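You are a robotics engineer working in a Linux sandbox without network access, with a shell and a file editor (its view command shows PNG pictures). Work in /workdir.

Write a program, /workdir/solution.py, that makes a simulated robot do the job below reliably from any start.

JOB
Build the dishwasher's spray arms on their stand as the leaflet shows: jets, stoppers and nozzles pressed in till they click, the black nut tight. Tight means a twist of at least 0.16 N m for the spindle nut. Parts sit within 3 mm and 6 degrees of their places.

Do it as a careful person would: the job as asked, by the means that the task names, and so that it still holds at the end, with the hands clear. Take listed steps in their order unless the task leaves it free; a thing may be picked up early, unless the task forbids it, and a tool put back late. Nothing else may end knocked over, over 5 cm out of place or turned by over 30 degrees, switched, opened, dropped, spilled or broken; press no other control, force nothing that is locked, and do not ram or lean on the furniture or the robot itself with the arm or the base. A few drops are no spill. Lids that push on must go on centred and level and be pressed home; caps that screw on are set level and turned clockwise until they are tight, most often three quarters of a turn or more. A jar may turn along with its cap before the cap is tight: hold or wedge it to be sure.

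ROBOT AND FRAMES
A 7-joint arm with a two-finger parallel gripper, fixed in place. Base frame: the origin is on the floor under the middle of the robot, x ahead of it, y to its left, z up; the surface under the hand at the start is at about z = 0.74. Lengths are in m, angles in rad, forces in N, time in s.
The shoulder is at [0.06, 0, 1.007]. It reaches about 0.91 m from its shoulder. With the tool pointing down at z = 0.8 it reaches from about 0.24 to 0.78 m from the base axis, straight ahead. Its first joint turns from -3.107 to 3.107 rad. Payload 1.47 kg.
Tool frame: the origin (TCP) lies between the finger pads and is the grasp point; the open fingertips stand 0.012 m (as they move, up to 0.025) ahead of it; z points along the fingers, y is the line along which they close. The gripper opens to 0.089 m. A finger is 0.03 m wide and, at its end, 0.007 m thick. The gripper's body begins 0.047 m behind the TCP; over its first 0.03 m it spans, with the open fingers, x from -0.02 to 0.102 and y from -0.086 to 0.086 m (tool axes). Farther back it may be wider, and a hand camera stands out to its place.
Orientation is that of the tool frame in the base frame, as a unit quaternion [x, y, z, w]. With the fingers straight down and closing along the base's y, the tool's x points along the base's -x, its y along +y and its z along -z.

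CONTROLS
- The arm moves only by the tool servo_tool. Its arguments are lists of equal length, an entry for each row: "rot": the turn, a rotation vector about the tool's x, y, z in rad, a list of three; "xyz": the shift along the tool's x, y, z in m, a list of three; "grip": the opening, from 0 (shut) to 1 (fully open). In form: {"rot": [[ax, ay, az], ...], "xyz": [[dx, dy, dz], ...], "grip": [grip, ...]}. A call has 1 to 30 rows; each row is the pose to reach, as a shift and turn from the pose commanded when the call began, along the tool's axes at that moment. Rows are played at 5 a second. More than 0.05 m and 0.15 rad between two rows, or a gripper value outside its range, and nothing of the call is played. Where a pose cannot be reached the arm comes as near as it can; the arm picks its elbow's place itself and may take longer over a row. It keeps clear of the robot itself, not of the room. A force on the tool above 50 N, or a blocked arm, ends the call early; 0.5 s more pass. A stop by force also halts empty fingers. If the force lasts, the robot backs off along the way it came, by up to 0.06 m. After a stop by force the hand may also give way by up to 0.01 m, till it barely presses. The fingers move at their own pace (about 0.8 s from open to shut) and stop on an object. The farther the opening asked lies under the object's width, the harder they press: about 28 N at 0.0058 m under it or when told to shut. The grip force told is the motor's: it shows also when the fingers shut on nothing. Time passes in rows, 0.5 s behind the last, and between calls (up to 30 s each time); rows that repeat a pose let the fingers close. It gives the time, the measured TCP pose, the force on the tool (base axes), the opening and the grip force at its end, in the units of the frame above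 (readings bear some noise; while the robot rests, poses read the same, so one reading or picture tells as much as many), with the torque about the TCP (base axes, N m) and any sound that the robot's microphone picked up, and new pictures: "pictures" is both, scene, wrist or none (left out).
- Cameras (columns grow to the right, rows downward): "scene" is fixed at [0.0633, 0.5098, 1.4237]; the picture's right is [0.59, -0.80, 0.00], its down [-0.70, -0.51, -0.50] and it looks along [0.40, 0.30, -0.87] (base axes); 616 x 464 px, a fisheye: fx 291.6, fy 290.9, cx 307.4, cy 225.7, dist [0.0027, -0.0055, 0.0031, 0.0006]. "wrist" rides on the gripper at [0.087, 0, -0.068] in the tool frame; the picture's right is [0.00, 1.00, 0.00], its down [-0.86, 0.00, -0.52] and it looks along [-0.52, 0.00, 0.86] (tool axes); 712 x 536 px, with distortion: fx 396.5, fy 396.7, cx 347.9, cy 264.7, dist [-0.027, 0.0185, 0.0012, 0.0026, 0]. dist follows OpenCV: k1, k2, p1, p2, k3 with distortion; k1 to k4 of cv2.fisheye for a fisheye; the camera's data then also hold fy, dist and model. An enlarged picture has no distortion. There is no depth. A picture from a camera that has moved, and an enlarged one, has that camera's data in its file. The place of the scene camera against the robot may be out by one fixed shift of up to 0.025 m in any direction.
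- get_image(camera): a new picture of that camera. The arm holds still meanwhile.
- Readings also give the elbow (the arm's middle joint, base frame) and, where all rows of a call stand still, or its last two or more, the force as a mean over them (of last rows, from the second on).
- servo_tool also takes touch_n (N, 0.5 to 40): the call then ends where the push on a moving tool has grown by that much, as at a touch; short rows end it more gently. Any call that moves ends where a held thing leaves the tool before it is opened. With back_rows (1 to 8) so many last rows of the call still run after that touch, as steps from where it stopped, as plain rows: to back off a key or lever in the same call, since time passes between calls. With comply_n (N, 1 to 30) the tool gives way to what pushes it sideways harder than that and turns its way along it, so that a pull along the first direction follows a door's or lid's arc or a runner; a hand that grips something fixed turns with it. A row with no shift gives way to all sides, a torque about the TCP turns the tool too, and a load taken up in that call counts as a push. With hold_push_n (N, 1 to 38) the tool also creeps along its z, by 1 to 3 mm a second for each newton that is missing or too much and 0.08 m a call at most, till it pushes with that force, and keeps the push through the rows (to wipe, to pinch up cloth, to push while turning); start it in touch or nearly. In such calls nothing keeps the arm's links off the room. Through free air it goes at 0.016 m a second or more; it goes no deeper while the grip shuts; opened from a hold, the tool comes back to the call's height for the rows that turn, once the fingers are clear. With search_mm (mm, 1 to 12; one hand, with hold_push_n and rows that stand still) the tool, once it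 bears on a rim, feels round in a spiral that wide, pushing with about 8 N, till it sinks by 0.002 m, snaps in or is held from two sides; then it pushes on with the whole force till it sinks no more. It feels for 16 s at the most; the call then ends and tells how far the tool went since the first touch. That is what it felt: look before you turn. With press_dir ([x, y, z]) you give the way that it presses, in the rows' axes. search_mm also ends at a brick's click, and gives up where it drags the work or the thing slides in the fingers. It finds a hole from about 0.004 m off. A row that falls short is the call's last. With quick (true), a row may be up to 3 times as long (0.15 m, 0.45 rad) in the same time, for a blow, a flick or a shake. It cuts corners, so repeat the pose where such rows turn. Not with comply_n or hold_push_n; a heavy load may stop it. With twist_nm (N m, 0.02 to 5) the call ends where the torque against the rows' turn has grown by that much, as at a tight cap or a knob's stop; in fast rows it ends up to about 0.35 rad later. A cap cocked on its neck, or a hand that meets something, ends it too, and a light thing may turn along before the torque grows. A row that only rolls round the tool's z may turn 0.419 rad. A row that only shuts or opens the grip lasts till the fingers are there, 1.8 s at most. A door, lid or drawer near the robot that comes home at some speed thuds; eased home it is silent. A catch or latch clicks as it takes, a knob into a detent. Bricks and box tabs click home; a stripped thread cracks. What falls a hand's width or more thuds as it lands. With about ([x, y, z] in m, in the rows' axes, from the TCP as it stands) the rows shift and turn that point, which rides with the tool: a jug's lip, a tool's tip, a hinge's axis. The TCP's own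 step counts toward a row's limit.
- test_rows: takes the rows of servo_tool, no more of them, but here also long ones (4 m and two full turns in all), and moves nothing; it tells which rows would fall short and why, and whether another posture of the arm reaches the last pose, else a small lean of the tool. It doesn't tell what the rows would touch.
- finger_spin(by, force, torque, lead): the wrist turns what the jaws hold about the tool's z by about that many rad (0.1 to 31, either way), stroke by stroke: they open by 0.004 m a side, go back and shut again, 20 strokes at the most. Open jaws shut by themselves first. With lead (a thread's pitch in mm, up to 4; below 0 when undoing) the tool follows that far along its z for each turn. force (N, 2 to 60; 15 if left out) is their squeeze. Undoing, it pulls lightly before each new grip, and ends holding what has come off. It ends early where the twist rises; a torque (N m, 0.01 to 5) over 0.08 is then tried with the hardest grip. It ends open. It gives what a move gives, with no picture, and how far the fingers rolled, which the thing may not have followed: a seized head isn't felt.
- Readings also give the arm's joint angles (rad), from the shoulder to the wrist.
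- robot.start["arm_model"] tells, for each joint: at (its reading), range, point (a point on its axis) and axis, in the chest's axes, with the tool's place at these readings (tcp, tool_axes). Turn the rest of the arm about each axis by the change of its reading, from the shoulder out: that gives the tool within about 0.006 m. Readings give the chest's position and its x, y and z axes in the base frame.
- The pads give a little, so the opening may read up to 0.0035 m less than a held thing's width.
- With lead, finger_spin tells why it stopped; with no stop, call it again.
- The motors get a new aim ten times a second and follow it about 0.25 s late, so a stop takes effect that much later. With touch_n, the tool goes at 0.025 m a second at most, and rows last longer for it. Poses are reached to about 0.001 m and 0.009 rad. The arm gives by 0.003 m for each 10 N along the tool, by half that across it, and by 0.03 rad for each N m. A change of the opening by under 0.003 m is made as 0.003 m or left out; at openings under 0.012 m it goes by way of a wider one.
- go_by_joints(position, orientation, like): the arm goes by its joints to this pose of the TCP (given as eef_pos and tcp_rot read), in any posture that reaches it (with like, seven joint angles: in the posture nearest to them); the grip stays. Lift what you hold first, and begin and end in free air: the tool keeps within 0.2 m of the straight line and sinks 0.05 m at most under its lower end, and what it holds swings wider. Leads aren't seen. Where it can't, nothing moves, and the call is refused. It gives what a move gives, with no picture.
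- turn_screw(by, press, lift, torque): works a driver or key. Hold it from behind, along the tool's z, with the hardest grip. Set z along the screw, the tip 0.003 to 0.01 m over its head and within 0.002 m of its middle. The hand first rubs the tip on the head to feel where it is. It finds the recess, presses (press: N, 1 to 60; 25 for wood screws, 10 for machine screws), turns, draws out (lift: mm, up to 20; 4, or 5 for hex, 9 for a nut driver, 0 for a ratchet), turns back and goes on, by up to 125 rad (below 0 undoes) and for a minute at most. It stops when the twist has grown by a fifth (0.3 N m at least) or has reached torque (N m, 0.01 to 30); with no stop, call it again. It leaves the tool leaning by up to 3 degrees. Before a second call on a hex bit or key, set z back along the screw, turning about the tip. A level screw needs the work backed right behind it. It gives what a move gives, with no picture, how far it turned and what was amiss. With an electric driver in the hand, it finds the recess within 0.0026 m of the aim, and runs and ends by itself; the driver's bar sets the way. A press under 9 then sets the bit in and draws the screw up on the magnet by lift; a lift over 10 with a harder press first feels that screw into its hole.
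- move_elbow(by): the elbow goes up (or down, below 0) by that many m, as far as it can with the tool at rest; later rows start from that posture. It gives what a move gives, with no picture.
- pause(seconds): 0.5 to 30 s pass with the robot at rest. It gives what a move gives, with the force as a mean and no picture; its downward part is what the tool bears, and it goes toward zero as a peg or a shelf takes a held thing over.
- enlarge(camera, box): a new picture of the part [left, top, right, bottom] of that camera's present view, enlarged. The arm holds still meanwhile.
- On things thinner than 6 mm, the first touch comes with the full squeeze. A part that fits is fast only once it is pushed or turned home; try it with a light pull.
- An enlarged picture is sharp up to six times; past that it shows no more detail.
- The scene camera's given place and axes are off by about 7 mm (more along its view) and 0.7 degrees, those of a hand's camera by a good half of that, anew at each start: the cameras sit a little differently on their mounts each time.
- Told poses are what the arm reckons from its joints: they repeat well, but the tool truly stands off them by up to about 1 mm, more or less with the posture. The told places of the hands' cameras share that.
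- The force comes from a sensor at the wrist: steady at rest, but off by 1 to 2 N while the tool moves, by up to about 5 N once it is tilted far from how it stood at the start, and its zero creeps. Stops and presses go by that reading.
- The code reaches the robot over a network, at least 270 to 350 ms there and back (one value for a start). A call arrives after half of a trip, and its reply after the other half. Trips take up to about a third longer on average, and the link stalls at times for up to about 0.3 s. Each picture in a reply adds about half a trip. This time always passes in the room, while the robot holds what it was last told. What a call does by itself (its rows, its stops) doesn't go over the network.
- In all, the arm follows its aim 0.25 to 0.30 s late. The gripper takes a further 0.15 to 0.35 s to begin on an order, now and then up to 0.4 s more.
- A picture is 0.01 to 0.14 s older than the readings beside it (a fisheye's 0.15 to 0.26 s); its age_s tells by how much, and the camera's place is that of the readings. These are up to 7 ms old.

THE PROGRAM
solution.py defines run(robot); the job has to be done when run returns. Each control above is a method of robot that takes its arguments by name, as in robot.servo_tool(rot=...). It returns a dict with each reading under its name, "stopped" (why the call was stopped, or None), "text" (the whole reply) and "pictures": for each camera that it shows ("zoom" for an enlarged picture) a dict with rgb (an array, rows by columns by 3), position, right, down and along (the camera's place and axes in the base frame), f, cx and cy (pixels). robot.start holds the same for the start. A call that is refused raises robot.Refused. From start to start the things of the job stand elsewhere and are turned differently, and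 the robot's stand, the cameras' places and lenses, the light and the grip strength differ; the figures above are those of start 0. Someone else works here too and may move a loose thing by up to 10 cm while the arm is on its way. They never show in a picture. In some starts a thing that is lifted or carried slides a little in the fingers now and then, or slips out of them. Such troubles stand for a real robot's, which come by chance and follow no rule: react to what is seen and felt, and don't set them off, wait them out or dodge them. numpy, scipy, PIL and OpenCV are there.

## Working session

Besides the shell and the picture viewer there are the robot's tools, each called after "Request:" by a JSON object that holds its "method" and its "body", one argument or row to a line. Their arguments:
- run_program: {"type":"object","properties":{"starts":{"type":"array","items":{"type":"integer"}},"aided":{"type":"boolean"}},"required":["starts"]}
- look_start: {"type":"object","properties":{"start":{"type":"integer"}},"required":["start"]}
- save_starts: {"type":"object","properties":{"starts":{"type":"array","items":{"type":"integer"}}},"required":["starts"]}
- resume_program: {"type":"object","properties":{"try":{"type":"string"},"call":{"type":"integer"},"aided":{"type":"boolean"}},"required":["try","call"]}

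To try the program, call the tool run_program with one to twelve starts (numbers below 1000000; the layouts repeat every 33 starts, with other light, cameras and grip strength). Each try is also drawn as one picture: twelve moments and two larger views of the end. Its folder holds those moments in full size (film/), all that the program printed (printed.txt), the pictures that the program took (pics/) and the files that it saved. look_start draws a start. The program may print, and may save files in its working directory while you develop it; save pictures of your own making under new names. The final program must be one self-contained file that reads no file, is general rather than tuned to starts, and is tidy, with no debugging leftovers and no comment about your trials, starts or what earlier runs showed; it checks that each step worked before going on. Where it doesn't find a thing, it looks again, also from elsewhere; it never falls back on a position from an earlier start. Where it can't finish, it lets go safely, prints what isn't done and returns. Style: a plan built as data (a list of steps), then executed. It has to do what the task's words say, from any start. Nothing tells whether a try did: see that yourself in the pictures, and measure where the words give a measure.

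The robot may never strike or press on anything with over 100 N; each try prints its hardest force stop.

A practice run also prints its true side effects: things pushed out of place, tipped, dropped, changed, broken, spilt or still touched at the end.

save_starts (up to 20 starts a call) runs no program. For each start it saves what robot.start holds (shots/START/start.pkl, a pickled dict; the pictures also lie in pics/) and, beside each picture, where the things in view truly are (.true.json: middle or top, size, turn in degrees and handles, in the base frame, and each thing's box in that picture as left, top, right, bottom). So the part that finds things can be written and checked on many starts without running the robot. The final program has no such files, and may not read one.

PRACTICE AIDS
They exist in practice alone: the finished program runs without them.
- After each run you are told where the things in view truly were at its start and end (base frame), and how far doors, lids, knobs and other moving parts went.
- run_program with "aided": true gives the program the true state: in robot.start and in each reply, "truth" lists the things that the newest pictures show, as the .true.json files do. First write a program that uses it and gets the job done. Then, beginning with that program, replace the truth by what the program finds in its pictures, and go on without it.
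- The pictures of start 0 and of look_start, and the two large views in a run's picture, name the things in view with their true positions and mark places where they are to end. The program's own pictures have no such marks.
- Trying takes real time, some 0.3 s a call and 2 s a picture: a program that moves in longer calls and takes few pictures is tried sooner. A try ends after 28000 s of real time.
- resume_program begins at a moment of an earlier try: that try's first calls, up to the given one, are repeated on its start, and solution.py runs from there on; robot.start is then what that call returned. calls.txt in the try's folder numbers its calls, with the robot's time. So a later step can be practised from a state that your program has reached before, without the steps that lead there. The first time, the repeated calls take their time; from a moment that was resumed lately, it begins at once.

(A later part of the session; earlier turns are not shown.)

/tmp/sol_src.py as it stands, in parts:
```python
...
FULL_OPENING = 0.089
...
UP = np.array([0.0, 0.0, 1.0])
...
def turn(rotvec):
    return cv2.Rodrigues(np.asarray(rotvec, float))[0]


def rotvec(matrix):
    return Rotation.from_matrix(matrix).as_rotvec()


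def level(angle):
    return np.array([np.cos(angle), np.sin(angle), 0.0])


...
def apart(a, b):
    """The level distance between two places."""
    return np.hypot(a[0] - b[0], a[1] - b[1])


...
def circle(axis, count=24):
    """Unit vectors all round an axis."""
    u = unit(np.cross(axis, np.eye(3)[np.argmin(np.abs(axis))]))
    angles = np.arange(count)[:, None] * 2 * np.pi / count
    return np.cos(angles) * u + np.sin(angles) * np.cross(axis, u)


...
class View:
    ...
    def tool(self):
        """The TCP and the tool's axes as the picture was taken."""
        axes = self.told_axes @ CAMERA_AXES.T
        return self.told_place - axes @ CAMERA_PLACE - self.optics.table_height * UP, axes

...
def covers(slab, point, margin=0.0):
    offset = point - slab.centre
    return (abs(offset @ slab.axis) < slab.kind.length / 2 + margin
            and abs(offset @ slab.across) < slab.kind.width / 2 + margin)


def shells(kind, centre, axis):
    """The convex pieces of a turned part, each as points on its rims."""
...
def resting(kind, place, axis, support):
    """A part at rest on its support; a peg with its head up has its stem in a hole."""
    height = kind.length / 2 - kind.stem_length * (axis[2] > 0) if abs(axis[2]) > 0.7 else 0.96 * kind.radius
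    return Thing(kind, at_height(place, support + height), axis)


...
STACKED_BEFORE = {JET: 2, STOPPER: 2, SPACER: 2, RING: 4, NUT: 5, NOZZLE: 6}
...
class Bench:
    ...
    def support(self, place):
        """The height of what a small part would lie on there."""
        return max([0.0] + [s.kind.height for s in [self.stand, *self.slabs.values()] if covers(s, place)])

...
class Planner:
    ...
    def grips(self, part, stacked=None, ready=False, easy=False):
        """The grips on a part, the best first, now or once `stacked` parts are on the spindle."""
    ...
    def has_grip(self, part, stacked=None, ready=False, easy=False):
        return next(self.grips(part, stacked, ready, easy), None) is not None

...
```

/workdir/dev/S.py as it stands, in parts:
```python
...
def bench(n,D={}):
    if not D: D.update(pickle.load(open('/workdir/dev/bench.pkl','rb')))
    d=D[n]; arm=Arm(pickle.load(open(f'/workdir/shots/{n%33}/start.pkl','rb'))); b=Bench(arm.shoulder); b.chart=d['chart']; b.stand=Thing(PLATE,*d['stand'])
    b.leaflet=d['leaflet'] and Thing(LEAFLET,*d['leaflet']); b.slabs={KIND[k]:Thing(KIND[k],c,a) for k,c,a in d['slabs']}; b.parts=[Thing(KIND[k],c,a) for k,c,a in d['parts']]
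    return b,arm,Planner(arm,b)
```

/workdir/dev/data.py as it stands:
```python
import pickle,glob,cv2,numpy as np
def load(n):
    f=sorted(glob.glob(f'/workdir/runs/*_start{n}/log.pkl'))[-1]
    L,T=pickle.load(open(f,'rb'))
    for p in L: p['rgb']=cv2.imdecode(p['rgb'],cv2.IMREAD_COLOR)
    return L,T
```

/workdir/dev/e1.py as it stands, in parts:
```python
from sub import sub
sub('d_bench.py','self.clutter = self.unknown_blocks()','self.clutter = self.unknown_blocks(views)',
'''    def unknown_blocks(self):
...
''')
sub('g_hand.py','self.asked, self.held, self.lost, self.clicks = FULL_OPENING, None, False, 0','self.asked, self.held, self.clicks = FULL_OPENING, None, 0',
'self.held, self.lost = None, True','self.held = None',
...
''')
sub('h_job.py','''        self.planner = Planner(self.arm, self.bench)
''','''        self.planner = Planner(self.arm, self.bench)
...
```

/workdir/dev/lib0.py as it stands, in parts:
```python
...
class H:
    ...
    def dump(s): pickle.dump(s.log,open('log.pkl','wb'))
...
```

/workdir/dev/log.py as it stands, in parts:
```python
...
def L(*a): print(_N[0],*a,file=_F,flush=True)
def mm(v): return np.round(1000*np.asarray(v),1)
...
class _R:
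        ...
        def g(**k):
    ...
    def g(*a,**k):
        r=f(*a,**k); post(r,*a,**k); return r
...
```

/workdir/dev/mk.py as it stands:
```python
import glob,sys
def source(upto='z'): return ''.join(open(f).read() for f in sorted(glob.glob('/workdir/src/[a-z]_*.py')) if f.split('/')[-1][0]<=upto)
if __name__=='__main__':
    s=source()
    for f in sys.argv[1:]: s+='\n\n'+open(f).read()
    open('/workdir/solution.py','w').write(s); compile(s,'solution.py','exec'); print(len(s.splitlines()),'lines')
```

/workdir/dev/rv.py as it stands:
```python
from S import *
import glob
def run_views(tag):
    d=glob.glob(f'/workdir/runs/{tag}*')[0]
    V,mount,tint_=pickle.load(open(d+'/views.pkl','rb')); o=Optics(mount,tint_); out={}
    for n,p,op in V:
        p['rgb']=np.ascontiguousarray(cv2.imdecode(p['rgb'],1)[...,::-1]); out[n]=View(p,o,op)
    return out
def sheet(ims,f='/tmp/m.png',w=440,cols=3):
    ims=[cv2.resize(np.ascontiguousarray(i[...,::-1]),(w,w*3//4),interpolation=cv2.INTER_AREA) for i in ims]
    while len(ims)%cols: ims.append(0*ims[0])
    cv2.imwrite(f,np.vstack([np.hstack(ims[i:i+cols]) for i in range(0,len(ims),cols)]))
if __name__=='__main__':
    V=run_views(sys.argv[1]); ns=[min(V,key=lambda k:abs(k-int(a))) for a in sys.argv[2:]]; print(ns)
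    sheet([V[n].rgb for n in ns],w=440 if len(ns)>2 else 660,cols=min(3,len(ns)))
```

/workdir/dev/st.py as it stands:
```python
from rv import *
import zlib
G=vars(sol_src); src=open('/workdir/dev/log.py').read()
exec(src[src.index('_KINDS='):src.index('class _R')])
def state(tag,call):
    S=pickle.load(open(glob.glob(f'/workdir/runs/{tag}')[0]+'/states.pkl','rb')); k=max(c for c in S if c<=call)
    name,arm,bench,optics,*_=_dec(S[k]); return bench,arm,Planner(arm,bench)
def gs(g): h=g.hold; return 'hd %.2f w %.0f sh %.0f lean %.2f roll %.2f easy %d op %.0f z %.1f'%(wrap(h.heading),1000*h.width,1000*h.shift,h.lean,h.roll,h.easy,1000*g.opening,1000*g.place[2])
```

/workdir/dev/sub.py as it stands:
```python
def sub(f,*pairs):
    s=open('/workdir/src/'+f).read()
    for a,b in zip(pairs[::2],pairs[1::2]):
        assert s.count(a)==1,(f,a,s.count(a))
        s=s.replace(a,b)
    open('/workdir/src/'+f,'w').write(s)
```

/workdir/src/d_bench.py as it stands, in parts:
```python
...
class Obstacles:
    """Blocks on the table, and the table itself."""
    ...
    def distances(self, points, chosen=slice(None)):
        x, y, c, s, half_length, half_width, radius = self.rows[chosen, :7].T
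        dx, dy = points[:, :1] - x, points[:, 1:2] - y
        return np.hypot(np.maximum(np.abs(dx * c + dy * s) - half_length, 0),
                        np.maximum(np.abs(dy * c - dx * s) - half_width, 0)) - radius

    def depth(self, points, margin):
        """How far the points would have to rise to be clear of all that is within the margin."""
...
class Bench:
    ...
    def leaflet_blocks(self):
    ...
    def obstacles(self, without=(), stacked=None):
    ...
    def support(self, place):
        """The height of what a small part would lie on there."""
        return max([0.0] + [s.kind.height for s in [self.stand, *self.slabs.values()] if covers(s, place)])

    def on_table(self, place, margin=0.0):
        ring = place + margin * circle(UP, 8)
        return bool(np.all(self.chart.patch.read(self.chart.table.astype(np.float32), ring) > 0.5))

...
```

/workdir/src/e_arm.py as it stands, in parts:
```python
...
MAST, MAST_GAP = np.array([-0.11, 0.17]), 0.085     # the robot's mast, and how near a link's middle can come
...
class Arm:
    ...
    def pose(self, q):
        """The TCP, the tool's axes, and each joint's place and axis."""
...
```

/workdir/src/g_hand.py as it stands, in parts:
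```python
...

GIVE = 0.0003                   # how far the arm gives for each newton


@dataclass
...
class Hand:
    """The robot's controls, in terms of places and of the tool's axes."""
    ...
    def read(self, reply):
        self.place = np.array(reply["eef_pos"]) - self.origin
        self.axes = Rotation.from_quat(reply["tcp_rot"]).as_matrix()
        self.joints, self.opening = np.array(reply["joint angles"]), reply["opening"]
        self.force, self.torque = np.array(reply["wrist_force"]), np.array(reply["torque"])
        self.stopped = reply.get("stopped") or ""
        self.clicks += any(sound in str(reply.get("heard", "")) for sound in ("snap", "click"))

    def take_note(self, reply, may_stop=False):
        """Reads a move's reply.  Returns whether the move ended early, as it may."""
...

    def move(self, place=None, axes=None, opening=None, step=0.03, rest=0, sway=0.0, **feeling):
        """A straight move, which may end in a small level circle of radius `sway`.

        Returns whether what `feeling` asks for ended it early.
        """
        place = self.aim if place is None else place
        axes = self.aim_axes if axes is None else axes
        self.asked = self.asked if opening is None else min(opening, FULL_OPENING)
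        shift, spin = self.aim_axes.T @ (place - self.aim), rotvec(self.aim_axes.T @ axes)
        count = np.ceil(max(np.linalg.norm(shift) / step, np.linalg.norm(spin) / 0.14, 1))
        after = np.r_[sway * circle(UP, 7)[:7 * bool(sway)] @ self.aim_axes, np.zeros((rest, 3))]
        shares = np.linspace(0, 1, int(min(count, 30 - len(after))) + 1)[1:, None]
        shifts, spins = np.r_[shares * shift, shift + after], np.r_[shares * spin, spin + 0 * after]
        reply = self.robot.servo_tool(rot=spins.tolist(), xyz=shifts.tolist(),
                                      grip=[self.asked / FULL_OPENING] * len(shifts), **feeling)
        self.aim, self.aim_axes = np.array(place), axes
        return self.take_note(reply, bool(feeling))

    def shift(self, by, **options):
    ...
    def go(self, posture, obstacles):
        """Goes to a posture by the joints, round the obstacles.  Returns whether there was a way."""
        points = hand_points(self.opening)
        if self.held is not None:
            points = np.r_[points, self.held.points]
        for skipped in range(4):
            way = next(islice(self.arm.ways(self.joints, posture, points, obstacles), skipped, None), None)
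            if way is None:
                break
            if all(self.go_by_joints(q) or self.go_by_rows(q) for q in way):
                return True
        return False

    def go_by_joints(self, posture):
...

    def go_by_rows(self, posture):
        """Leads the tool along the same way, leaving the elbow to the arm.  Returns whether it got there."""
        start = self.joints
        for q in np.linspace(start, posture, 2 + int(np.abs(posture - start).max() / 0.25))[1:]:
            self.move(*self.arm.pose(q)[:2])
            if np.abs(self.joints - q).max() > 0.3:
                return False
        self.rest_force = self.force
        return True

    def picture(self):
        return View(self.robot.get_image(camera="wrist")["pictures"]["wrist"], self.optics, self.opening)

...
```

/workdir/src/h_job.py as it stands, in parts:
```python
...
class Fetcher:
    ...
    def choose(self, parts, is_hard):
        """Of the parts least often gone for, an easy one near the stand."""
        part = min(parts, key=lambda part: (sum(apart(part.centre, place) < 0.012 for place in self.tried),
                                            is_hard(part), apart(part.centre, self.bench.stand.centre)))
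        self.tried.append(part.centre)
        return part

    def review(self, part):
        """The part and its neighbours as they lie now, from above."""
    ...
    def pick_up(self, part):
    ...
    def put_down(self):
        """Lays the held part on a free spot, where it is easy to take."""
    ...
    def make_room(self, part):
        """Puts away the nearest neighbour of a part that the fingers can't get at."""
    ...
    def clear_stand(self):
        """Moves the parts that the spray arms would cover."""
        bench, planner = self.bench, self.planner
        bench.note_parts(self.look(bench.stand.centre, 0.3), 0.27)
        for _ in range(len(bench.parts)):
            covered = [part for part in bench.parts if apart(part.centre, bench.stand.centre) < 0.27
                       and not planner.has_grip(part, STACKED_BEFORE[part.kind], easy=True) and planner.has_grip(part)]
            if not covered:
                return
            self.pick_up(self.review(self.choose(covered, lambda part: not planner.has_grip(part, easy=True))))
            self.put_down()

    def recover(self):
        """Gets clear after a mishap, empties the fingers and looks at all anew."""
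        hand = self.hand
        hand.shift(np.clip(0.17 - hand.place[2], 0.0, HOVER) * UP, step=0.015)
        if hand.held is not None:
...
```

View /tmp/m.png

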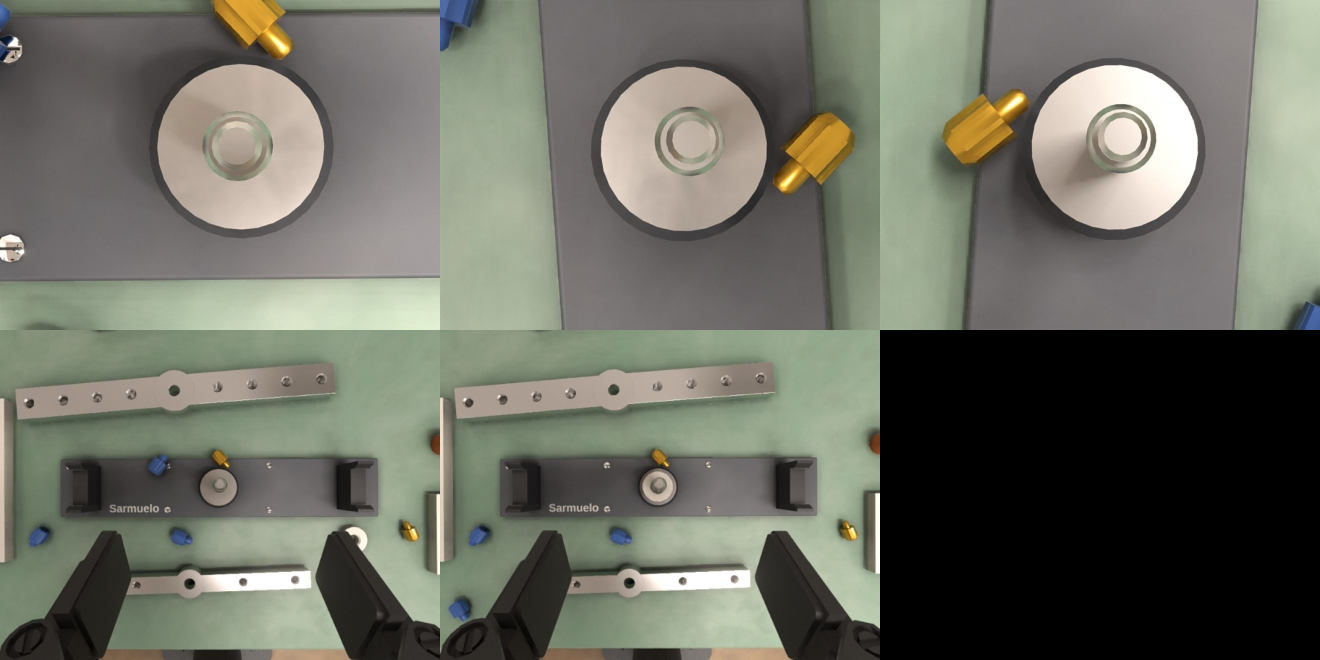

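```bash
cd /workdir; cat src/c_find.py; cat dev/S.py
```

```text
# ---------------------------------------------------------------------------------------------
# Finding things on the table
# ---------------------------------------------------------------------------------------------


class Chart:
    """Several views laid together on the table: +1 where a thing is, -1 on the bare table."""

    def __init__(self, views, centre, half, hidden=(), cell=0.003):
        self.patch = Patch(at_height(centre, 0.01), half, cell)
        self.signs = self.patch.blank().astype(np.float32)
        self.bare = self.signs > 0
        nearest = np.full(self.signs.shape, np.inf)
        for view in views:
            overlay = Overlay(view, self.patch.centre, half, cell)
            solid, shown = not_table(overlay.tints), overlay.shown(hidden)
            slant = np.linalg.norm(self.patch.points - view.place, axis=2) / view.place[2]
            better = shown & (slant < nearest)
            self.signs[better], nearest[better] = 2 * solid[better] - 1, slant[better]
            self.bare |= shown & (solid < 0.3)
        self.table = self.patch.blank()
        side = int(0.025 / cell)
        wide = cv2.erode(self.bare.astype(np.uint8), np.ones((side, side), np.uint8), borderValue=0)
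        if wide.any():
            cv2.fillConvexPoly(self.table, cv2.convexHull(cv2.findNonZero(wide)), 1)
            self.table = cv2.dilate(self.table, np.ones((side, side), np.uint8))
        self.signs *= self.table

    @staticmethod
    def stencil(kind):
        """Points on a slab and round it, with weights that score 1 for a perfect match."""
        band, (x, y) = 0.012, (kind.length / 2, kind.width / 2)
        points = grid(span(-x - band, x + band, 0.002), span(-y - band, y + band, 0.001))
        inside = (np.abs(points) < [x, y]).all(1) | (np.hypot(*points.T) < kind.hub)
        around = ~inside & ((points[:, 1] < y) | (kind is not LEAFLET))
        return points, 0.5 * inside / inside.sum() - 0.5 * around / around.sum()

    def score(self, kind, x, y, angle):
        points, weights = self.stencil(kind)
        return weights @ self.patch.read(self.signs, points @ turn(angle * UP)[:2, :2].T + [x, y])

    def locate(self, kind):
        """The best place for a slab on the chart, and its score."""
        points, weights = self.stencil(kind)
        cell, best = self.patch.cell, (-1.0,)
        half = int(np.hypot(*points.T).max() / cell) + 1
        padded = cv2.copyMakeBorder(self.signs, half, half, half, half, cv2.BORDER_CONSTANT)
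        for angle in np.arange(0, 2 * np.pi if kind is LEAFLET else np.pi, 0.07):
            cells = np.round(points @ turn(angle * UP)[:2, :2].T / cell).astype(int) + half
            template = np.zeros((2 * half + 1, 2 * half + 1), np.float32)
            np.add.at(template, (cells[:, 1], cells[:, 0]), weights)
            _, score, _, (i, j) = cv2.minMaxLoc(cv2.matchTemplate(padded, template, cv2.TM_CCORR))
            if score > best[0]:
                best = (score, *self.patch.points[j, i, :2], angle)
        return self.refine(Thing(kind, at_height(best[1:3], kind.height / 2), level(best[3])))

    def refine(self, thing):
        x, score = climb(lambda x: self.score(thing.kind, *x),
                         [*thing.centre[:2], bearing(thing.axis)], [0.003, 0.003, 0.03])
        return Thing(thing.kind, at_height(x, thing.centre[2]), level(x[2])), score

    def erase(self, shape):
        self.patch.fill(self.signs, shape, 0)

    def shows_gone(self, slab):
        """Whether much bare table shows where the slab should be."""
        points, weights = self.stencil(slab.kind)
        inside = points[weights > 0] @ np.array([slab.axis, slab.across]) + slab.centre
        return np.mean(self.patch.read(self.signs, inside) < -0.5) > 0.2


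def climb(score, start, steps):
    """The local maximum of a score."""
    start, steps = np.array(start), np.array(steps)
    simplex = np.vstack([np.zeros(len(start)), np.eye(len(start))])
    best = minimize(lambda x: -score(start + x * steps), simplex[0], method="Nelder-Mead",
                    options={"initial_simplex": simplex, "xatol": 0.03, "fatol": 1.0})
    return start + best.x * steps, -best.fun


def disc(radius):
    size = 2 * int(round(radius)) + 1
    return cv2.getStructuringElement(cv2.MORPH_ELLIPSE, (size, size))


def corners(slab, margin=0.0, extra_height=0.0):
    x, y, z = np.array([slab.kind.length, slab.kind.width, slab.kind.height]) / 2
    local = grid([-x - margin, x + margin], [-y - margin, y + margin], [-z, z + extra_height])
    return slab.centre + local @ np.array([slab.axis, slab.across, UP])


def covers(slab, point, margin=0.0):
    offset = point - slab.centre
    return (abs(offset @ slab.axis) < slab.kind.length / 2 + margin
            and abs(offset @ slab.across) < slab.kind.width / 2 + margin)


def shells(kind, centre, axis):
    """The convex pieces of a turned part, each as points on its rims."""
    spokes, foot = circle(axis, 16), centre - axis * kind.length / 2
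    if kind.stem:
        pieces = [[(0.0, 0.65 * kind.stem), (0.002, kind.stem), (kind.stem_length, kind.stem)],
                  [(kind.stem_length, 0.96 * kind.radius), (kind.length - 0.004, 0.96 * kind.radius),
                   (kind.length, kind.face)]]
    else:
        chamfer = kind.radius - kind.face
        pieces = [[(0.0, kind.radius), (kind.length - chamfer, kind.radius), (kind.length, kind.face)]]
    return [np.concatenate([foot + h * axis + r * spokes for h, r in piece]) for piece in pieces]


def resting(kind, place, axis, support):
    """A part at rest on its support; a peg with its head up has its stem in a hole."""
    height = kind.length / 2 - kind.stem_length * (axis[2] > 0) if abs(axis[2]) > 0.7 else 0.96 * kind.radius
    return Thing(kind, at_height(place, support + height), axis)


def resting_axes(kind, support):
    """The ways in which a part may rest; only the boards have holes for a peg's stem."""
    lying = [level(angle) for angle in np.arange(0, 2 * np.pi, np.pi / 12)]
    if kind.stem:
        return [UP if support == JET_BOARD.height else -UP] + lying
    return [UP] + lying * (kind is SPACER)


def share_shown(view, part, hidden):
    patch = Overlay(view, part.centre, 0.06, 0.001)
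    points = np.concatenate(shells(part.kind, part.centre, part.axis))
    return patch.read(np.float32(patch.shown(hidden)), view.cast(points, part.centre[2])).mean()


def fit_part(view, kind, near, support, hidden, axes=None):
    """The pose of a small part about `near`, from its outline.  Returns it with a score up to 1."""
    cell = max(0.0003, 0.8 * view.pixel_size(near))
    patch = Overlay(view, at_height(near, support + 0.008), kind.length + kind.radius + 0.014, cell)
    shown = patch.shown(hidden)
    signs = (2 * likeness(patch.tints, kind.colour) - 1) * shown
    band = disc((0.0012 if kind.colour in HUES else 0.006) / cell)

    def weights(part):
        body, top = patch.blank(), part.centre + part.axis * kind.length / 2
        for shell in shells(kind, part.centre, part.axis):
            patch.fill(body, view.cast(shell, patch.centre[2]), 1)
        around = cv2.dilate(body, band) - body
        if kind is NUT:         # its sides mirror the table
            body = patch.fill(patch.blank(), view.cast(top + 0.0155 * circle(UP), patch.centre[2]), 1)
        elif kind.bore and not part.lying:
            patch.fill(body, view.cast(top + kind.bore * circle(UP), patch.centre[2]), 0)
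        return (body - np.float32(0.7) * around) / np.float32(body.sum() + 0.7 * around.sum() + 1)

    def match(part):
        weight = weights(part)
        return np.sum(weight * signs) / max(np.abs(weight[shown]).sum(), 0.7)

    trials, reach = [], int(0.008 / cell)
    for axis in axes or resting_axes(kind, support):
        template = weights(resting(kind, near, axis, support))[reach:-reach, reach:-reach]
        _, score, _, at = cv2.minMaxLoc(cv2.matchTemplate(signs, template, cv2.TM_CCORR))
        trials.append((score, near[:2] + (np.array(at) - reach) * cell, axis))
    fits = []
    for _, place, axis in trials[:1] + sorted(trials[1:], key=lambda trial: -trial[0])[:3]:
        def part(x):
            return resting(kind, x, turn(x[2] * UP) @ axis, support)

        x, score = climb(lambda x: match(part(x)), [*place, 0.0], [0.001, 0.001, 0.12])
        fits.append((replace(part(x), seen_from=np.linalg.norm(view.place - near)), score))
    return max(fits, key=lambda fit: fit[1] + 0.06 * fit[0].axis[2])


def spot_parts(overlay, kind, hidden, table, identify):
    """The small parts of a kind in a wide view; `identify` turns a rough place into a part or None."""
    radius = kind.radius / overlay.cell

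    def share(image, kernel):
        return cv2.filter2D(image, -1, np.float32(kernel) / kernel.sum())

    mask = likeness(overlay.tints, kind.colour) * overlay.shown(hidden)
    allowed = table & cv2.erode(np.uint8(overlay.shown()), disc(1.5 * radius))
    if kind.colour not in HUES:
        allowed &= share(mask, disc(2 * radius)) < 0.38
    for _ in range(12):
        _, most, _, (i, j) = cv2.minMaxLoc(share(mask, disc(0.9 * radius)) * allowed)
        if most < 0.45:
            return
        cv2.circle(allowed, (i, j), int(radius), 0, -1)
        part = identify(overlay.points[j, i])
        if part is not None:
            for shell in shells(kind, part.centre, part.axis):
                overlay.fill(mask, overlay.view.cast(shell, overlay.centre[2]), 0)
            yield part


def measure_stand(view, stand):
    """The stand's direction from the long edges of its plate."""
    local = grid(span(-0.185, 0.185, 0.005), [-PLATE.width / 2, PLATE.width / 2], [PLATE.height / 2])

    def outline(x):
        axis = turn(x[1] * UP) @ stand.axis
        points = stand.centre + x[0] * stand.across + local @ np.array([axis, np.cross(UP, axis), UP])
        return points, np.tile(axis, (len(points), 1))

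    x, _ = fit_outline([view], outline, [0.004, 0.03], (6, 3), 0.3)
    return Thing(PLATE, stand.centre + x[0] * stand.across, turn(x[1] * UP) @ stand.axis)


def find_rim(view, near, radius, reach, cell=0.0002):
    """A level circle at the height of `near` and within reach of it, or None."""
    steps = span(-reach, reach, 1.5 * cell)
    score, centre, _ = best_rim(view, near + grid(steps, steps, [0.0]), [UP], radius, cell)
    if score < 0.35:
        return None
    return fit_rim([view], centre, UP, radius, 0.002 * np.eye(3)[:2])[0]


def measure_rinse_arm(view, arm):
    """The direction of the rinse arm on the spindle, the one nearer to that known, or None."""
    along = np.r_[span(-0.135, -0.03, 0.004), span(0.03, 0.135, 0.004)]
    local = grid(along, [-RINSE_ARM.width / 2, RINSE_ARM.width / 2], [RINSE_ARM.height / 2])

    def outline(angle, shift=0.0):
        axes = turn(angle * UP)
        return arm.centre + (local + [0, shift, 0]) @ axes.T, np.tile(axes[:, 0], (len(local), 1))

    edges, best = Edges(view, arm.centre, 0.0007), (0.4, None, None)
    shifts = span(-0.002, 0.002, 0.001)
    for angle in bearing(arm.axis) + span(-np.pi / 2, np.pi / 2, 0.008):
        scores = edges.scores(np.array([outline(angle, s)[0] for s in shifts]), outline(angle)[1])
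        if scores.max() > best[0]:
            best = (scores.max(), angle, shifts[np.argmax(scores)])
    if best[1] is None:
        return None
    x, _ = fit_outline([view], lambda x: outline(best[1] + x[0], best[2] + x[1]), [0.01, 0.002], (3,))
    return level(best[1] + x[0])


def measure_held(view, centre, axis, radii):
    """The held part's top, looked for about its expected centre and axis, all in the tool's frame.

    Between the pads a part can only slide and turn in their plane.
    """
    tcp, axes = view.tool
    x, y, z = axes.T
    centre, axis = tcp + axes @ centre, axes @ axis
    best = (-1.0,)
    for reach, tilt, bar in ((0.0025, 0.09, 0.6), (0.009, 0.45, 0.4)):
        steps = span(-reach, reach, 0.0004)
        centres = centre + grid(steps, [-0.0003, 0.0003], steps) @ axes.T
        best = best_rim(view, centres, [turn(a * y) @ axis for a in span(-tilt, tilt, 0.09)], radii)
        if best[0] > bar:
            break
    else:
        return None
    sides = [0.1 * y, 0.03 * np.cross(y, best[2])]
    middle, normal, share = fit_rim([view], best[1], best[2], radii, [0.002 * x, 0.001 * y, 0.002 * z], sides)
    return (axes.T @ (middle - tcp), axes.T @ normal) if share > 0.4 else None
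import mk,pickle,time,sys
import os
with open(f'/tmp/sol_src{os.getpid()}.py','w') as f_: f_.write(mk.source())
os.replace(f_.name,'/tmp/sol_src.py')
sys.path.insert(0,'/tmp')
import sol_src
from sol_src import *
from data import load
np.set_printoptions(precision=4,suppress=True,linewidth=170)
def views(n):
    L,T=load(n); o=Optics(); W=[View(p,o) for p in L if 'dist' in p]; Z=[View(p,o) for p in L if 'dist' not in p]
    o.mount=find_mount(W); o.table_tint=table_tint(W)
    for t in T: t['c']=np.array(t['centre'])-[0,0,.74]
    return W,Z,T,o
KIND={k.name:k for k in SMALL_KINDS+(PLATE,JET_BOARD,WASH_ARM,RINSE_ARM,NOZZLE_BOARD,LEAFLET)}
def bench(n,D={}):
    if not D: D.update(pickle.load(open('/workdir/dev/bench.pkl','rb')))
    d=D[n]; arm=Arm(pickle.load(open(f'/workdir/shots/{n%33}/start.pkl','rb'))); b=Bench(arm.shoulder); b.chart=d['chart']; b.stand=Thing(PLATE,*d['stand'])
    b.leaflet=d['leaflet'] and Thing(LEAFLET,*d['leaflet']); b.slabs={KIND[k]:Thing(KIND[k],c,a) for k,c,a in d['slabs']}; b.parts=[Thing(KIND[k],c,a) for k,c,a in d['parts']]
    return b,arm,Planner(arm,b)
```

```bash
cd /workdir/dev; export OMP_NUM_THREADS=1; python3 - <<'E'
from sub import sub
sub('d_bench.py','''        return max([0.0] + [s.kind.height for s in [self.stand, *self.slabs.values()] if covers(s, place)])''',
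'''        return max([0.0] + [s.kind.height for s in [self.stand, *self.slabs.values()] if covers(s, place, 0.003)])''')
E
grep -n "covers(" ../src/*.py; cat > syn.py <<'E'
from S import *
import collections
def pool():
    P=[]
    for n in range(33,66):
        b,arm,pl=bench(n)
        for p in b.parts:
            o=p.centre-b.stand.centre; P.append((p.kind,o@b.stand.axis,o@b.stand.across,p.lying))
    return P
def sample(b,P,rng):
    while True:
        kind,u,v,lying=P[rng.integers(len(P))]
        if kind.stem and not lying: continue
        c=b.stand.centre+(u+rng.normal(0,.02))*b.stand.axis+(v+rng.normal(0,.02))*b.stand.across
        if not b.on_table(c,0.012): continue
        sup=max([0.0]+[s.kind.height for s in [b.stand,*b.slabs.values()] if covers(s,c,-0.001)])
        if sup>0.009: continue
        p=resting(kind,c,level(rng.uniform(0,7)) if lying else UP,sup)
        rows=[r for r in b.obstacles().rows]
        ob=Obstacles(rows)
        if ob.depth(np.concatenate(shells(kind,p.centre,p.axis))+0.001*UP,0.001)<0: return p
if __name__=='__main__':
    P=pool(); rng=np.random.default_rng(0); C=collections.Counter(); hard=[]; t=time.time()
    for n in range(33,66):
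        b,arm,pl=bench(n); b.parts=[]
        for i in range(40):
            p=sample(b,P,rng); b.parts=[p]; g=next(pl.grips(p),None); b.parts=[]
            k='none' if g is None else 'easy' if g.hold.easy else 'hard'; C[k]+=1
            if k!='easy':
                o=p.centre-b.stand.centre; hard.append((n,k,p.kind.name,p.centre,p.axis))
                print(n,k,p.kind.name,'uv',np.round([o@b.stand.axis,o@b.stand.across,p.centre[2]],3),'R',round(apart(p.centre,arm.shoulder),3),'leaf',round(float(Obstacles(b.leaflet_blocks()).distances(p.centre[None]).min()),3),flush=True)
    print(C,time.time()-t); pickle.dump(hard,open('hard.pkl','wb'))
E
timeout 570 python3 syn.py
```

```text
../src/c_find.py:94:def covers(slab, point, margin=0.0):
../src/d_bench.py:143:        return max([0.0] + [s.kind.height for s in [self.stand, *self.slabs.values()] if covers(s, place, 0.003)])
37 none spindle nut uv [0.276 0.359 0.01 ] R 0.872 leaf 0.085
40 hard nozzle uv [0.272 0.271 0.007] R 0.791 leaf 0.073
40 hard nozzle uv [ 0.026 -0.156  0.007] R 0.304 leaf 0.396
42 none nozzle uv [0.277 0.222 0.007] R 0.749 leaf 0.012
43 hard stopper uv [-0.247 -0.099  0.008] R 0.376 leaf 0.335
44 hard stopper uv [-0.208  0.165  0.008] R 0.727 leaf 0.077
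47 hard jet uv [-0.033  0.152  0.008] R 0.601 leaf 0.032
47 hard jet uv [-0.204 -0.161  0.008] R 0.324 leaf 0.367
53 hard jet uv [-0.205  0.129  0.008] R 0.629 leaf 0.04
54 hard nozzle uv [0.291 0.289 0.007] R 0.837 leaf 0.038
57 none bearing ring uv [0.34  0.239 0.004] R 0.88 leaf 0.206
58 none jet uv [-0.333  0.137  0.008] R 0.888 leaf 0.131
58 hard stopper uv [-0.02  -0.147  0.008] R 0.466 leaf 0.363
58 none jet uv [-0.286  0.213  0.008] R 0.904 leaf 0.049
58 none stopper uv [-0.22   0.204  0.008] R 0.853 leaf 0.047
58 none jet uv [-0.229  0.212  0.008] R 0.865 leaf 0.041
58 none stopper uv [-0.413  0.18   0.008] R 0.977 leaf 0.125
63 none nozzle uv [0.298 0.312 0.007] R 0.882 leaf 0.053
63 hard nozzle uv [ 0.168 -0.005  0.015] R 0.54 leaf 0.223
Counter({'easy': 1301, 'hard': 10, 'none': 9}) 36.960145711898804
```

```bash
cd /workdir/dev; export OMP_NUM_THREADS=1; cat > t2.py <<'E'
from st import *
import collections
rng=np.random.default_rng(0)
for n in range(33,66):
    b,arm,pl=bench(n)
    for p in list(b.parts):
        c,a=p.centre,p.axis; p0=resting(p.kind,c,a,b.support(c)); 
        res=collections.Counter()
        for i in range(12):
            p.centre=p0.centre+rng.normal(0,.0012,3)*[1,1,0]; p.axis=turn(rng.normal(0,.05)*UP)@a
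            g=next(pl.grips(p),None); res['none' if g is None else 'easy' if g.hold.easy else 'hard']+=1
            if i==3 and res['easy']==4: break
        p.centre,p.axis=c,a
        if set(res)!={'easy'}:
            o=c-b.stand.centre
            print(n%33,p.kind.name,dict(res),'uv',np.round([o@b.stand.axis,o@b.stand.across,c[2]],3),'R',round(apart(c,arm.shoulder),3),'leaf',round(float(Obstacles(b.leaflet_blocks()).distances(c[None]).min()),3),flush=True)
E
timeout 570 python3 t2.py
```

```text
1 nozzle {'hard': 10, 'easy': 2} uv [0.005 0.033 0.015] R 0.564 leaf 0.183
7 nozzle {'easy': 11, 'hard': 1} uv [ 0.059 -0.044  0.007] R 0.421 leaf 0.281
10 nozzle {'hard': 12} uv [0.284 0.274 0.007] R 0.819 leaf 0.026
14 jet {'hard': 8, 'easy': 4} uv [-0.015  0.033  0.016] R 0.483 leaf 0.147
16 nozzle {'hard': 7, 'easy': 5} uv [0.173 0.002 0.015] R 0.552 leaf 0.225
21 jet {'hard': 12} uv [-0.018 -0.107  0.008] R 0.353 leaf 0.338
27 nozzle {'hard': 12} uv [ 0.17  -0.012  0.015] R 0.516 leaf 0.283
29 jet {'hard': 10, 'easy': 2} uv [-0.207  0.282  0.008] R 0.734 leaf 0.052
```

```bash
cd /workdir; for d in runs/036_* runs/037_*; do grep -H -B4 -A0 "slipped" $d/log.txt | grep -v "refit\|STEP" | cut -c1-170 ; done; grep -h -A12 "slipped" runs/037_start67/log.txt | cut -c1-200
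```

```text
runs/036_start29/log.txt-213  grip jet [347.2 561.8   8.2] [0.67 0.74 0.  ] ready True lean -0.14 roll 0.0 shift -0.015 op 0.027
runs/036_start29/log.txt-214     mv [358.7 574.   27.7] d [ 0.3 -0.1 -0.1] F [0.3 0.2 0.1] T [ 0.01 -0.06  0.01] o 27.3 
runs/036_start29/log.txt-215     mv [358.7 574.   27.9] d [ 0.3 -0.1  0.1] F [0.1 0.  0.3] T [ 0.05 -0.1   0.02] o 16.7 
runs/036_start29/log.txt-219    go_by_joints thud the held thing left the tool; the commanded pose is now the measured o
runs/036_start29/log.txt:219 MISHAP the part slipped out of the fingers
runs/037_start67/log.txt-388  grip stopper [443.5 375.8   8.2] [-1.   -0.06  0.  ] ready True lean -0.14 roll 0.0 shift -0.015 op 0.027 easy w 17.0
runs/037_start67/log.txt-389     mv [427.1 375.2  27.6] d [ 0.3  0.3 -0.2] F [0.1 0.1 0.2] T [0.01 0.04 0.  ] o 26.8 
runs/037_start67/log.txt-390     mv [427.1 375.2  27.7] d [ 0.3  0.3 -0.1] F [-0.1  0.1  0.4] T [0.04 0.04 0.  ] o 16.8 
runs/037_start67/log.txt-392    go_by_joints thud the held thing left the tool; the commanded pose is now the measured o
runs/037_start67/log.txt:392 MISHAP the part slipped out of the fingers
runs/037_start77/log.txt-842  grip nozzle [702.3 -21.1   6.7] [0.01 1.   0.  ] ready True lean -0.055 roll 0.0 shift -0.015 op 0.024 easy w 14.0
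runs/037_start77/log.txt-843     mv [702.4  -4.1  27. ] d [-0.1  0.4 -0.2] F [ 0.4 -0.7  0.8] T [0.12 0.05 0.  ] o 23.5 
runs/037_start77/log.txt-844     mv [702.3  -4.1  27.2] d [-0.2  0.4  0. ] F [ 0.4 -0.4  1. ] T [0.07 0.05 0.  ] o 13.6 
runs/037_start77/log.txt-849    go_by_joints thud the held thing left the tool; the commanded pose is now the measured o
runs/037_start77/log.txt:849 MISHAP the part slipped out of the fingers
runs/037_start87/log.txt-649  grip nozzle [356.1  89.3   6.7] [0.96 0.29 0.  ] ready False lean 0.0 roll 0.0 shift 0.0 op 0.033 easy w 23.0
runs/037_start87/log.txt-650     mv [356.   89.5  26.4] d [-0.1  0.2  0.1] F [-0.1 -0.3 -0.2] T [ 0.03 -0.16  0.  ] o 33.3 
runs/037_start87/log.txt-651     mv [355.8  89.4  26.3] d [-0.3  0.1  0. ] F [-0.1 -0.1 -0.1] T [ 0.01 -0.15  0.  ] o 22.7 
runs/037_start87/log.txt-654    go_by_joints None the held thing left the tool; the commanded pose is now the measured o
runs/037_start87/log.txt:654 MISHAP the part slipped out of the fingers
--
runs/037_start87/log.txt-677  grip nozzle [879.4  37.6   6.7] [ 0.03 -1.    0.  ] ready False lean 0.55 roll 0.0 shift -0.01 op 0.033 easy w 23.0
runs/037_start87/log.txt-678     mv [877.4  37.3  29.1] d [ 0.1 -0.2  0.1] F [-0.2 -0.1  0.1] T [ 0.11 -0.14  0.07] o 32.9 
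runs/037_start87/log.txt-679     mv [877.1  38.1  29.6] d [-0.2  0.6  0.6] F [-0.1  0.5  0.8] T [ 0.11 -0.11  0.07] o 22.7 
runs/037_start87/log.txt-680    servo_tool None stopped in row 4: the held thing left the tool; the commanded pose is 
runs/037_start87/log.txt:680 MISHAP the part slipped out of the fingers
runs/037_start90/log.txt-39  grip jet [444.3 389.3  16.2] [0.15 0.99 0.  ] ready True lean -0.14 roll 0.0 shift -0.015 op 0.027 easy w 17.0
runs/037_start90/log.txt-40     mv [446.6 405.7  35.5] d [-0.2 -0.1 -0.3] F [-0.5  0.6 -0.6] T [-0.02  0.02 -0.02] o 27.3 
runs/037_start90/log.txt-41     mv [446.5 405.7  35.7] d [-0.3 -0.1 -0.1] F [-0.5  0.6 -0.5] T [-0.02  0.01 -0.02] o 16.8 
runs/037_start90/log.txt-42    servo_tool None stopped in row 4: the held thing left the tool; the commanded pose is 
runs/037_start90/log.txt:42 MISHAP the part slipped out of the fingers
392 MISHAP the part slipped out of the fingers
393    servo_tool thud, thud 
404  survey ['jet board', 'rinse arm', 'nozzle board'] True 0 {'jet': 0, 'stopper': 1, 'nozzle': 4, 'spacer': 1, 'bearing ring': 1, 'spindle nut': 1}
408   refit stopper [645.3 395.2   8.2] [-0.1 -0.4  0. ] 0.0 [0.97]
411   refit stopper [645.2 394.8   8.2] [-0.8  0.3  0. ] 0.02 [0.96]
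412  grip stopper [644.4 395.1   8.2] [ 0.95 -0.3   0.  ] ready False lean 0.0 roll 0.0 shift 0.0 op 0.027 easy w 17.0
413     mv [645.5 394.7  26.1] d [-0.8  0.2 -0.4] F [-0.3  0.   0.1] T [0.02 0.01 0.01] o 27.2 
414     mv [645.6 394.7  26.6] d [-0.7  0.2  0. ] F [-0.3  0.   0.4] T [0.01 0.01 0.01] o 16.8 
418     mv [561.2 421.5  26.8] d [0.  0.  0.3] F [-0.5 -0.5  1. ] T [0.03 0.01 0.01] o 16.8 touch
421  put stopper [560.  420.    8.2]
425   refit stopper [559.  424.4   8.2] [-0.1 -0.4  0. ] 0.01 [0.96]
428   refit stopper [558.9 424.    8.2] [-0.8 -0.8  0. ] -0.02 [0.95]
429  grip stopper [558.1 423.2   8.2] [0.77 0.63 0.  ] ready True lean -0.14 roll 0.0 shift -0.015 op 0.027 easy w 17.0
```

```bash
cd /workdir/dev; export OMP_NUM_THREADS=1; cat > t2.py <<'E'
from st import *
import re
for tag,call in (('036_start29',219),('037_start77',849),('037_start87',654),('037_start90',42),('037_start67',392)):
    S=pickle.load(open(f'/workdir/runs/{tag}/states.pkl','rb')); k0=max(c for c in S if c<=call); k1=min([c for c in S if c>call] or [k0])
    b0,arm,_=state(tag,k0); b1,_,_=state(tag,k1)
    print(tag,'stand',b0.stand.centre, b0.stand.across)
    for l in open(f'/workdir/runs/{tag}/log.txt'):
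        n=int(l.split()[0]) if l[0].isdigit() else -1
        if call-6<=n<call+30 and (' grip ' in l or 'STEP' in l): print('   ',l[:110].rstrip())
    print('   new',[(p.kind.name,p.centre) for p in b1.parts if all(apart(p.centre,q.centre)>0.02 for q in b0.parts)])
    print('   ',[l.strip() for l in open(f'/workdir/runs/{tag}/calls.txt') if l.split()[0].isdigit() and call-4<=int(l.split()[0])<=call+1])
E
python3 t2.py
```

```text
036_start29 stand [0.4876 0.2032 0.004 ] [ 0.708   0.7062 -0.    ]
    213  grip jet [347.2 561.8   8.2] [0.67 0.74 0.  ] ready True lean -0.14 roll 0.0 shift -0.015 op 0.027
    240  grip jet [468.6 298.8   8.2] [-0.18 -0.98  0.  ] ready False lean 0.0 roll 0.0 shift 0.009 op 0.022
   new [('jet', array([0.679 , 0.106 , 0.0082]))]
    ['215 369.4 s servo_tool', '216 371.4 s servo_tool', '217 373.8 s go_by_joints', '218 375.9 s go_by_joints', '219 378.0 s go_by_joints', '220 379.1 s servo_tool']
037_start77 stand [0.4888 0.3457 0.004 ] [ 0.7077  0.7065 -0.    ]
    872  grip nozzle [416.7 567.6   6.7] [ 0.97 -0.22  0.  ] ready True lean -0.055 roll 0.0 shift -0.015 op 0.024
   new []
    ['845 1664.9 s servo_tool', '846 1667.3 s go_by_joints', '847 1669.4 s go_by_joints', '848 1672.3 s go_by_joints', '849 1674.6 s go_by_joints', '850 1676.5 s servo_tool']
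037_start87 stand [0.4516 0.2397 0.004 ] [ 0.7077  0.7065 -0.    ]
    649  grip nozzle [356.1  89.3   6.7] [0.96 0.29 0.  ] ready False lean 0.0 roll 0.0 shift 0.0 op 0.033 easy w
    677  grip nozzle [879.4  37.6   6.7] [ 0.03 -1.    0.  ] ready False lean 0.55 roll 0.0 shift -0.01 op 0.033 e
   new []
    ['650 1255.8 s servo_tool', '651 1257.5 s servo_tool', '652 1259.2 s servo_tool', '653 1261.2 s go_by_joints', '654 1263.3 s go_by_joints', '655 1265.2 s servo_tool']
037_start90 stand [0.4884 0.345  0.004 ] [ 0.708   0.7062 -0.    ]
    39  grip jet [444.3 389.3  16.2] [0.15 0.99 0.  ] ready True lean -0.14 roll 0.0 shift -0.015 op 0.027 easy w
    64  grip jet [447.4 392.   16.2] [0.19 0.98 0.  ] ready True lean -0.14 roll 0.0 shift -0.015 op 0.027 easy w
   new [('jet', array([0.4998, 0.4599, 0.0082]))]
    ['38 66.1 s enlarge', '39 67.4 s servo_tool', '40 70.7 s servo_tool', '41 72.2 s servo_tool', '42 73.8 s servo_tool', '43 75.5 s servo_tool']
037_start67 stand [ 0.589  -0.0007  0.004 ] [ 1.     -0.0023  0.    ]
    388  grip stopper [443.5 375.8   8.2] [-1.   -0.06  0.  ] ready True lean -0.14 roll 0.0 shift -0.015 op 0.027
    412  grip stopper [644.4 395.1   8.2] [ 0.95 -0.3   0.  ] ready False lean 0.0 roll 0.0 shift 0.0 op 0.027 eas
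   new []
    ['388 679.9 s servo_tool', '389 684.0 s servo_tool', '390 685.7 s servo_tool', '391 687.7 s servo_tool', '392 690.0 s go_by_joints', '393 691.8 s servo_tool']
```

```bash
cd /workdir/dev; export OMP_NUM_THREADS=1; python3 - <<'E'
from sub import sub
sub('g_hand.py',
'''    def move(self, place=None, axes=None, opening=None, step=0.03, rest=0, sway=0.0, **feeling):
''','''    def play(self, poses, may_stop, **feeling):
        """Leads the tool through poses, five a second.  Returns whether that ended early, as it may."""
        reply = self.robot.servo_tool(rot=[rotvec(self.aim_axes.T @ axes).tolist() for _, axes in poses],
                                      xyz=[((place - self.aim) @ self.aim_axes).tolist() for place, _ in poses],
                                      grip=[self.asked / FULL_OPENING] * len(poses), **feeling)
        self.aim, self.aim_axes = poses[-1]
        return self.take_note(reply, may_stop)

    def move(self, place=None, axes=None, opening=None, step=0.03, rest=0, sway=0.0, **feeling):
''',
'''        shift, spin = self.aim_axes.T @ (place - self.aim), rotvec(self.aim_axes.T @ axes)
        count = np.ceil(max(np.linalg.norm(shift) / step, np.linalg.norm(spin) / 0.14, 1))
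        after = np.r_[sway * circle(UP, 7)[:7 * bool(sway)] @ self.aim_axes, np.zeros((rest, 3))]
        shares = np.linspace(0, 1, int(min(count, 30 - len(after))) + 1)[1:, None]
        shifts, spins = np.r_[shares * shift, shift + after], np.r_[shares * spin, spin + 0 * after]
        reply = self.robot.servo_tool(rot=spins.tolist(), xyz=shifts.tolist(),
                                      grip=[self.asked / FULL_OPENING] * len(shifts), **feeling)
        self.aim, self.aim_axes = np.array(place), axes
        return self.take_note(reply, bool(feeling))
''','''        shift, spin = place - self.aim, rotvec(self.aim_axes.T @ axes)
        count = np.ceil(max(np.linalg.norm(shift) / step, np.linalg.norm(spin) / 0.14, 1))
        after = [(place + sway * aside, axes) for aside in circle(UP, 7) if sway] + [(place, axes)] * rest
        way = [(self.aim + share * shift, self.aim_axes @ turn(share * spin))
               for share in np.linspace(0, 1, int(min(count, 30 - len(after))) + 1)[1:]]
        return self.play(way + after, bool(feeling), **feeling)
''',
'''            if all(self.go_by_joints(q) or self.go_by_rows(q) for q in way):''',
'''            if all((self.held is None and self.go_by_joints(q)) or self.glide(q) for q in way):''')
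s=open('/workdir/src/g_hand.py').read()
a=s.index('    def go_by_rows'); b=s.index('    def picture')
s=s[:a]+'''    def glide(self, posture):
        """Goes the joints' way gently, led by the tool.  Returns whether the arm kept its posture."""
        stages = np.linspace(self.joints, posture, 2 + int(np.abs(posture - self.joints).max() / 0.7))
        for start, end in zip(stages, stages[1:]):
            (here, facing), (there, axes) = self.arm.pose(start)[:2], self.arm.pose(end)[:2]
            count = max(np.linalg.norm(there - here) / CARRY_STEP, np.linalg.norm(rotvec(facing.T @ axes)) / 0.11)
            poses = [self.arm.pose(q)[:2] for q in np.linspace(start, end, min(int(count), 29) + 2)[1:]]
            if (self.play(poses, True) or np.abs(self.joints - end).max() > 0.15) and not self.go_by_joints(end):
                return False
        self.rest_force = self.force
        return True

'''+s[b:]
s=s.replace('''GIVE = 0.0003                   # how far the arm gives for each newton
''','''GIVE = 0.0003                   # how far the arm gives for each newton
CARRY_STEP = 0.02               # how far a held part is carried in one row
''')
open('/workdir/src/g_hand.py','w').write(s)
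sub('e_arm.py','''# ---------------------------------------------------------------------------------------------


MAST,''','''# ---------------------------------------------------------------------------------------------

MAST,''')
sub('h_job.py','''        part = min(parts, key=lambda part: (sum(apart(part.centre, place) < 0.012 for place in self.tried),
                                            is_hard(part), apart(part.centre, self.bench.stand.centre)))
        self.tried.append(part.centre)
        return part
''','''        part = min(parts, key=lambda part: (self.tries(part), is_hard(part),
                                            apart(part.centre, self.bench.stand.centre)))
        self.tried.append(part.centre)
        return part

    def tries(self, part):
        return sum(apart(part.centre, place) < 0.012 for place in self.tried)
''',
'''        for _ in range(len(bench.parts)):
            covered = [part for part in bench.parts if apart(part.centre, bench.stand.centre) < 0.27
                       and not planner.has_grip(part, STACKED_BEFORE[part.kind], easy=True) and planner.has_grip(part)]
            if not covered:
                return
            self.pick_up(self.review(self.choose(covered, lambda part: not planner.has_grip(part, easy=True))))
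            self.put_down()
''','''        for _ in range(len(bench.parts)):
            covered = [part for part in bench.parts if apart(part.centre, bench.stand.centre) < 0.27
                       and self.tries(part) < 4 and not planner.has_grip(part, STACKED_BEFORE[part.kind], easy=True)]
            if not covered:
                return
            part = self.review(self.choose(covered, lambda part: not planner.has_grip(part, easy=True)))
            if planner.has_grip(part):
                self.pick_up(part)
                self.put_down()
            else:
                self.make_room(part)
''')
s=open('log.py').read()
s+='''_gbj=Hand.go_by_joints
def _g(h,q):
    if h.held is not None: L('  fixposture',(h.joints-q).round(2),mm(h.place-h.arm.pose(q)[0]))
    return _gbj(h,q)
Hand.go_by_joints=_g
'''
open('log.py','w').write(s)
E
python3 mk.py log.py; cat sm.py; grep -n "sway" ../src/*.py
```

```text
2245 lines
import sys,glob,re
for tag in sys.argv[1:]:
  for d in sorted(glob.glob(f'/workdir/runs/{tag}*')):
    try: T=open(d+'/log.txt').read().splitlines()
    except FileNotFoundError: print(d,open(d+'/printed.txt').read()[-600:]); continue
    out=[]; step=''; F=[]; last=0; low=[]
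    for l in T:
        w=l.split()
        if ' STEP ' in l: step=' '.join(w[2:-1]).replace('press a ','').replace('into the ','').replace(' on the spindle','')
        m=re.search(r'F \[([^\]]*)\]',l)
        if m: last=float(m.group(1).split()[2])
        if 'snap' in l: F.append(round(last))
        if ' lower ' in l or 'nutrise' in l: low.append(w[-1])
        if any(k in l for k in ('MISHAP','thud','crack','limit','Error')) or (' depth' in l and float(w[-1])<5): out.append(f'  {" ".join(w)[:70]} [{step}]')
    print(d.split('/')[-1],' '.join(T[-1].split()[:3]),'snaps',len(F),'low',' '.join(low),'puts',sum(' put ' in l and 'STEP' not in l for l in T),'top',sum('TOPPRESS' in l for l in T),'ref',sum('REFUSED' in l for l in T)); print('\n'.join(out[:8])) if out else 0
../src/g_hand.py:83:    def move(self, place=None, axes=None, opening=None, step=0.03, rest=0, sway=0.0, **feeling):
../src/g_hand.py:84:        """A straight move, which may end in a small level circle of radius `sway`.
../src/g_hand.py:93:        after = [(place + sway * aside, axes) for aside in circle(UP, 7) if sway] + [(place, axes)] * rest
../src/h_job.py:424:    def press(self, floor, force, sway=0.0):
../src/h_job.py:430:            hand.shift(GIVE / 2 * hand.push * [1, 1, 0] - 0.002 * UP, rest=2, sway=sway)
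../src/h_job.py:452:        floor, sway = mouth[2] - hand.held.part.kind.stem_length - 0.002 - sink / 2, 0.0007 * bool(sink)
../src/h_job.py:453:        return self.press(floor, 11, sway) or (
../src/h_job.py:454:            hand.place[2] < mouth[2] - 0.002 - sink / 5 and self.press(floor, 19, sway))
```

```bash
cd /workdir/dev; cat x4.py; grep STEP ../runs/037_start69/log.txt | head -8; grep STEP ../runs/037_start77/log.txt | sed -n 11,13p
```

```text
def _run(robot):
    s0=pickle.load(open('/workdir/shots/0/start.pkl','rb')); arm=Arm(s0); bench=Bench(arm.shoulder)
    V,mount,tint_=pickle.load(open('/workdir/runs/030_start0/views.pkl','rb')); o=Optics(mount,tint_); W=[]
    for n,p,op in V:
        if n<=13: p['rgb']=np.ascontiguousarray(cv2.imdecode(p['rgb'],1)[...,::-1]); W.append(View(p,o,op))
    bench.stand=Thing(PLATE,np.array([.4523,.3116,.004]),level(np.radians(-45.0232)))
    bench.read_survey(W); bench.parts=bench.loose(NOZZLE); bench.slabs.pop(WASH_ARM); bench.slabs.pop(RINSE_ARM); bench.stacked=6
    bench.pegs={(WASH_ARM,s*d):True for d in WASH_ARM.holes for s in (1,-1)}
    b=assemble(robot,arm,bench,o,0.05,s0['pictures']['wrist'],548); hand=b.hand
    L('EXP nut',b.feel_nut())
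    ax=bench.stand.axis; bench.rinse_axis=bench.stand.across; bench.stand.axis=turn(.4*UP)@ax; b.square_rinse_arm(.035); bench.stand.axis=ax
    for step,sw,pr in zip(make_plan()[-5:],(0,0,0,.0008,0),(20,8,20,9,0)):
        SWAY[0]=sw; PRESS[0]=pr; attempt(b,step)
_wrap(Builder,'peg_depth',lambda r,*a:L('  depth',mm(r)))
0 STEP find the stand and the parts 0s
24 STEP clear the stand 41s
44 STEP put the bearing ring on the spindle 74s
92 STEP clear the stand 155s
95 STEP put the wash arm on the spindle 159s
113 STEP press a jet into the wash arm at -0.050 m 188s
148 STEP press a jet into the wash arm at +0.050 m 241s
181 STEP press a jet into the wash arm at -0.090 m 292s
268 STEP press a jet into the wash arm at +0.130 m 473s
324 STEP press a stopper into the wash arm at -0.170 m 560s
460 STEP press a stopper into the wash arm at +0.170 m 836s
```

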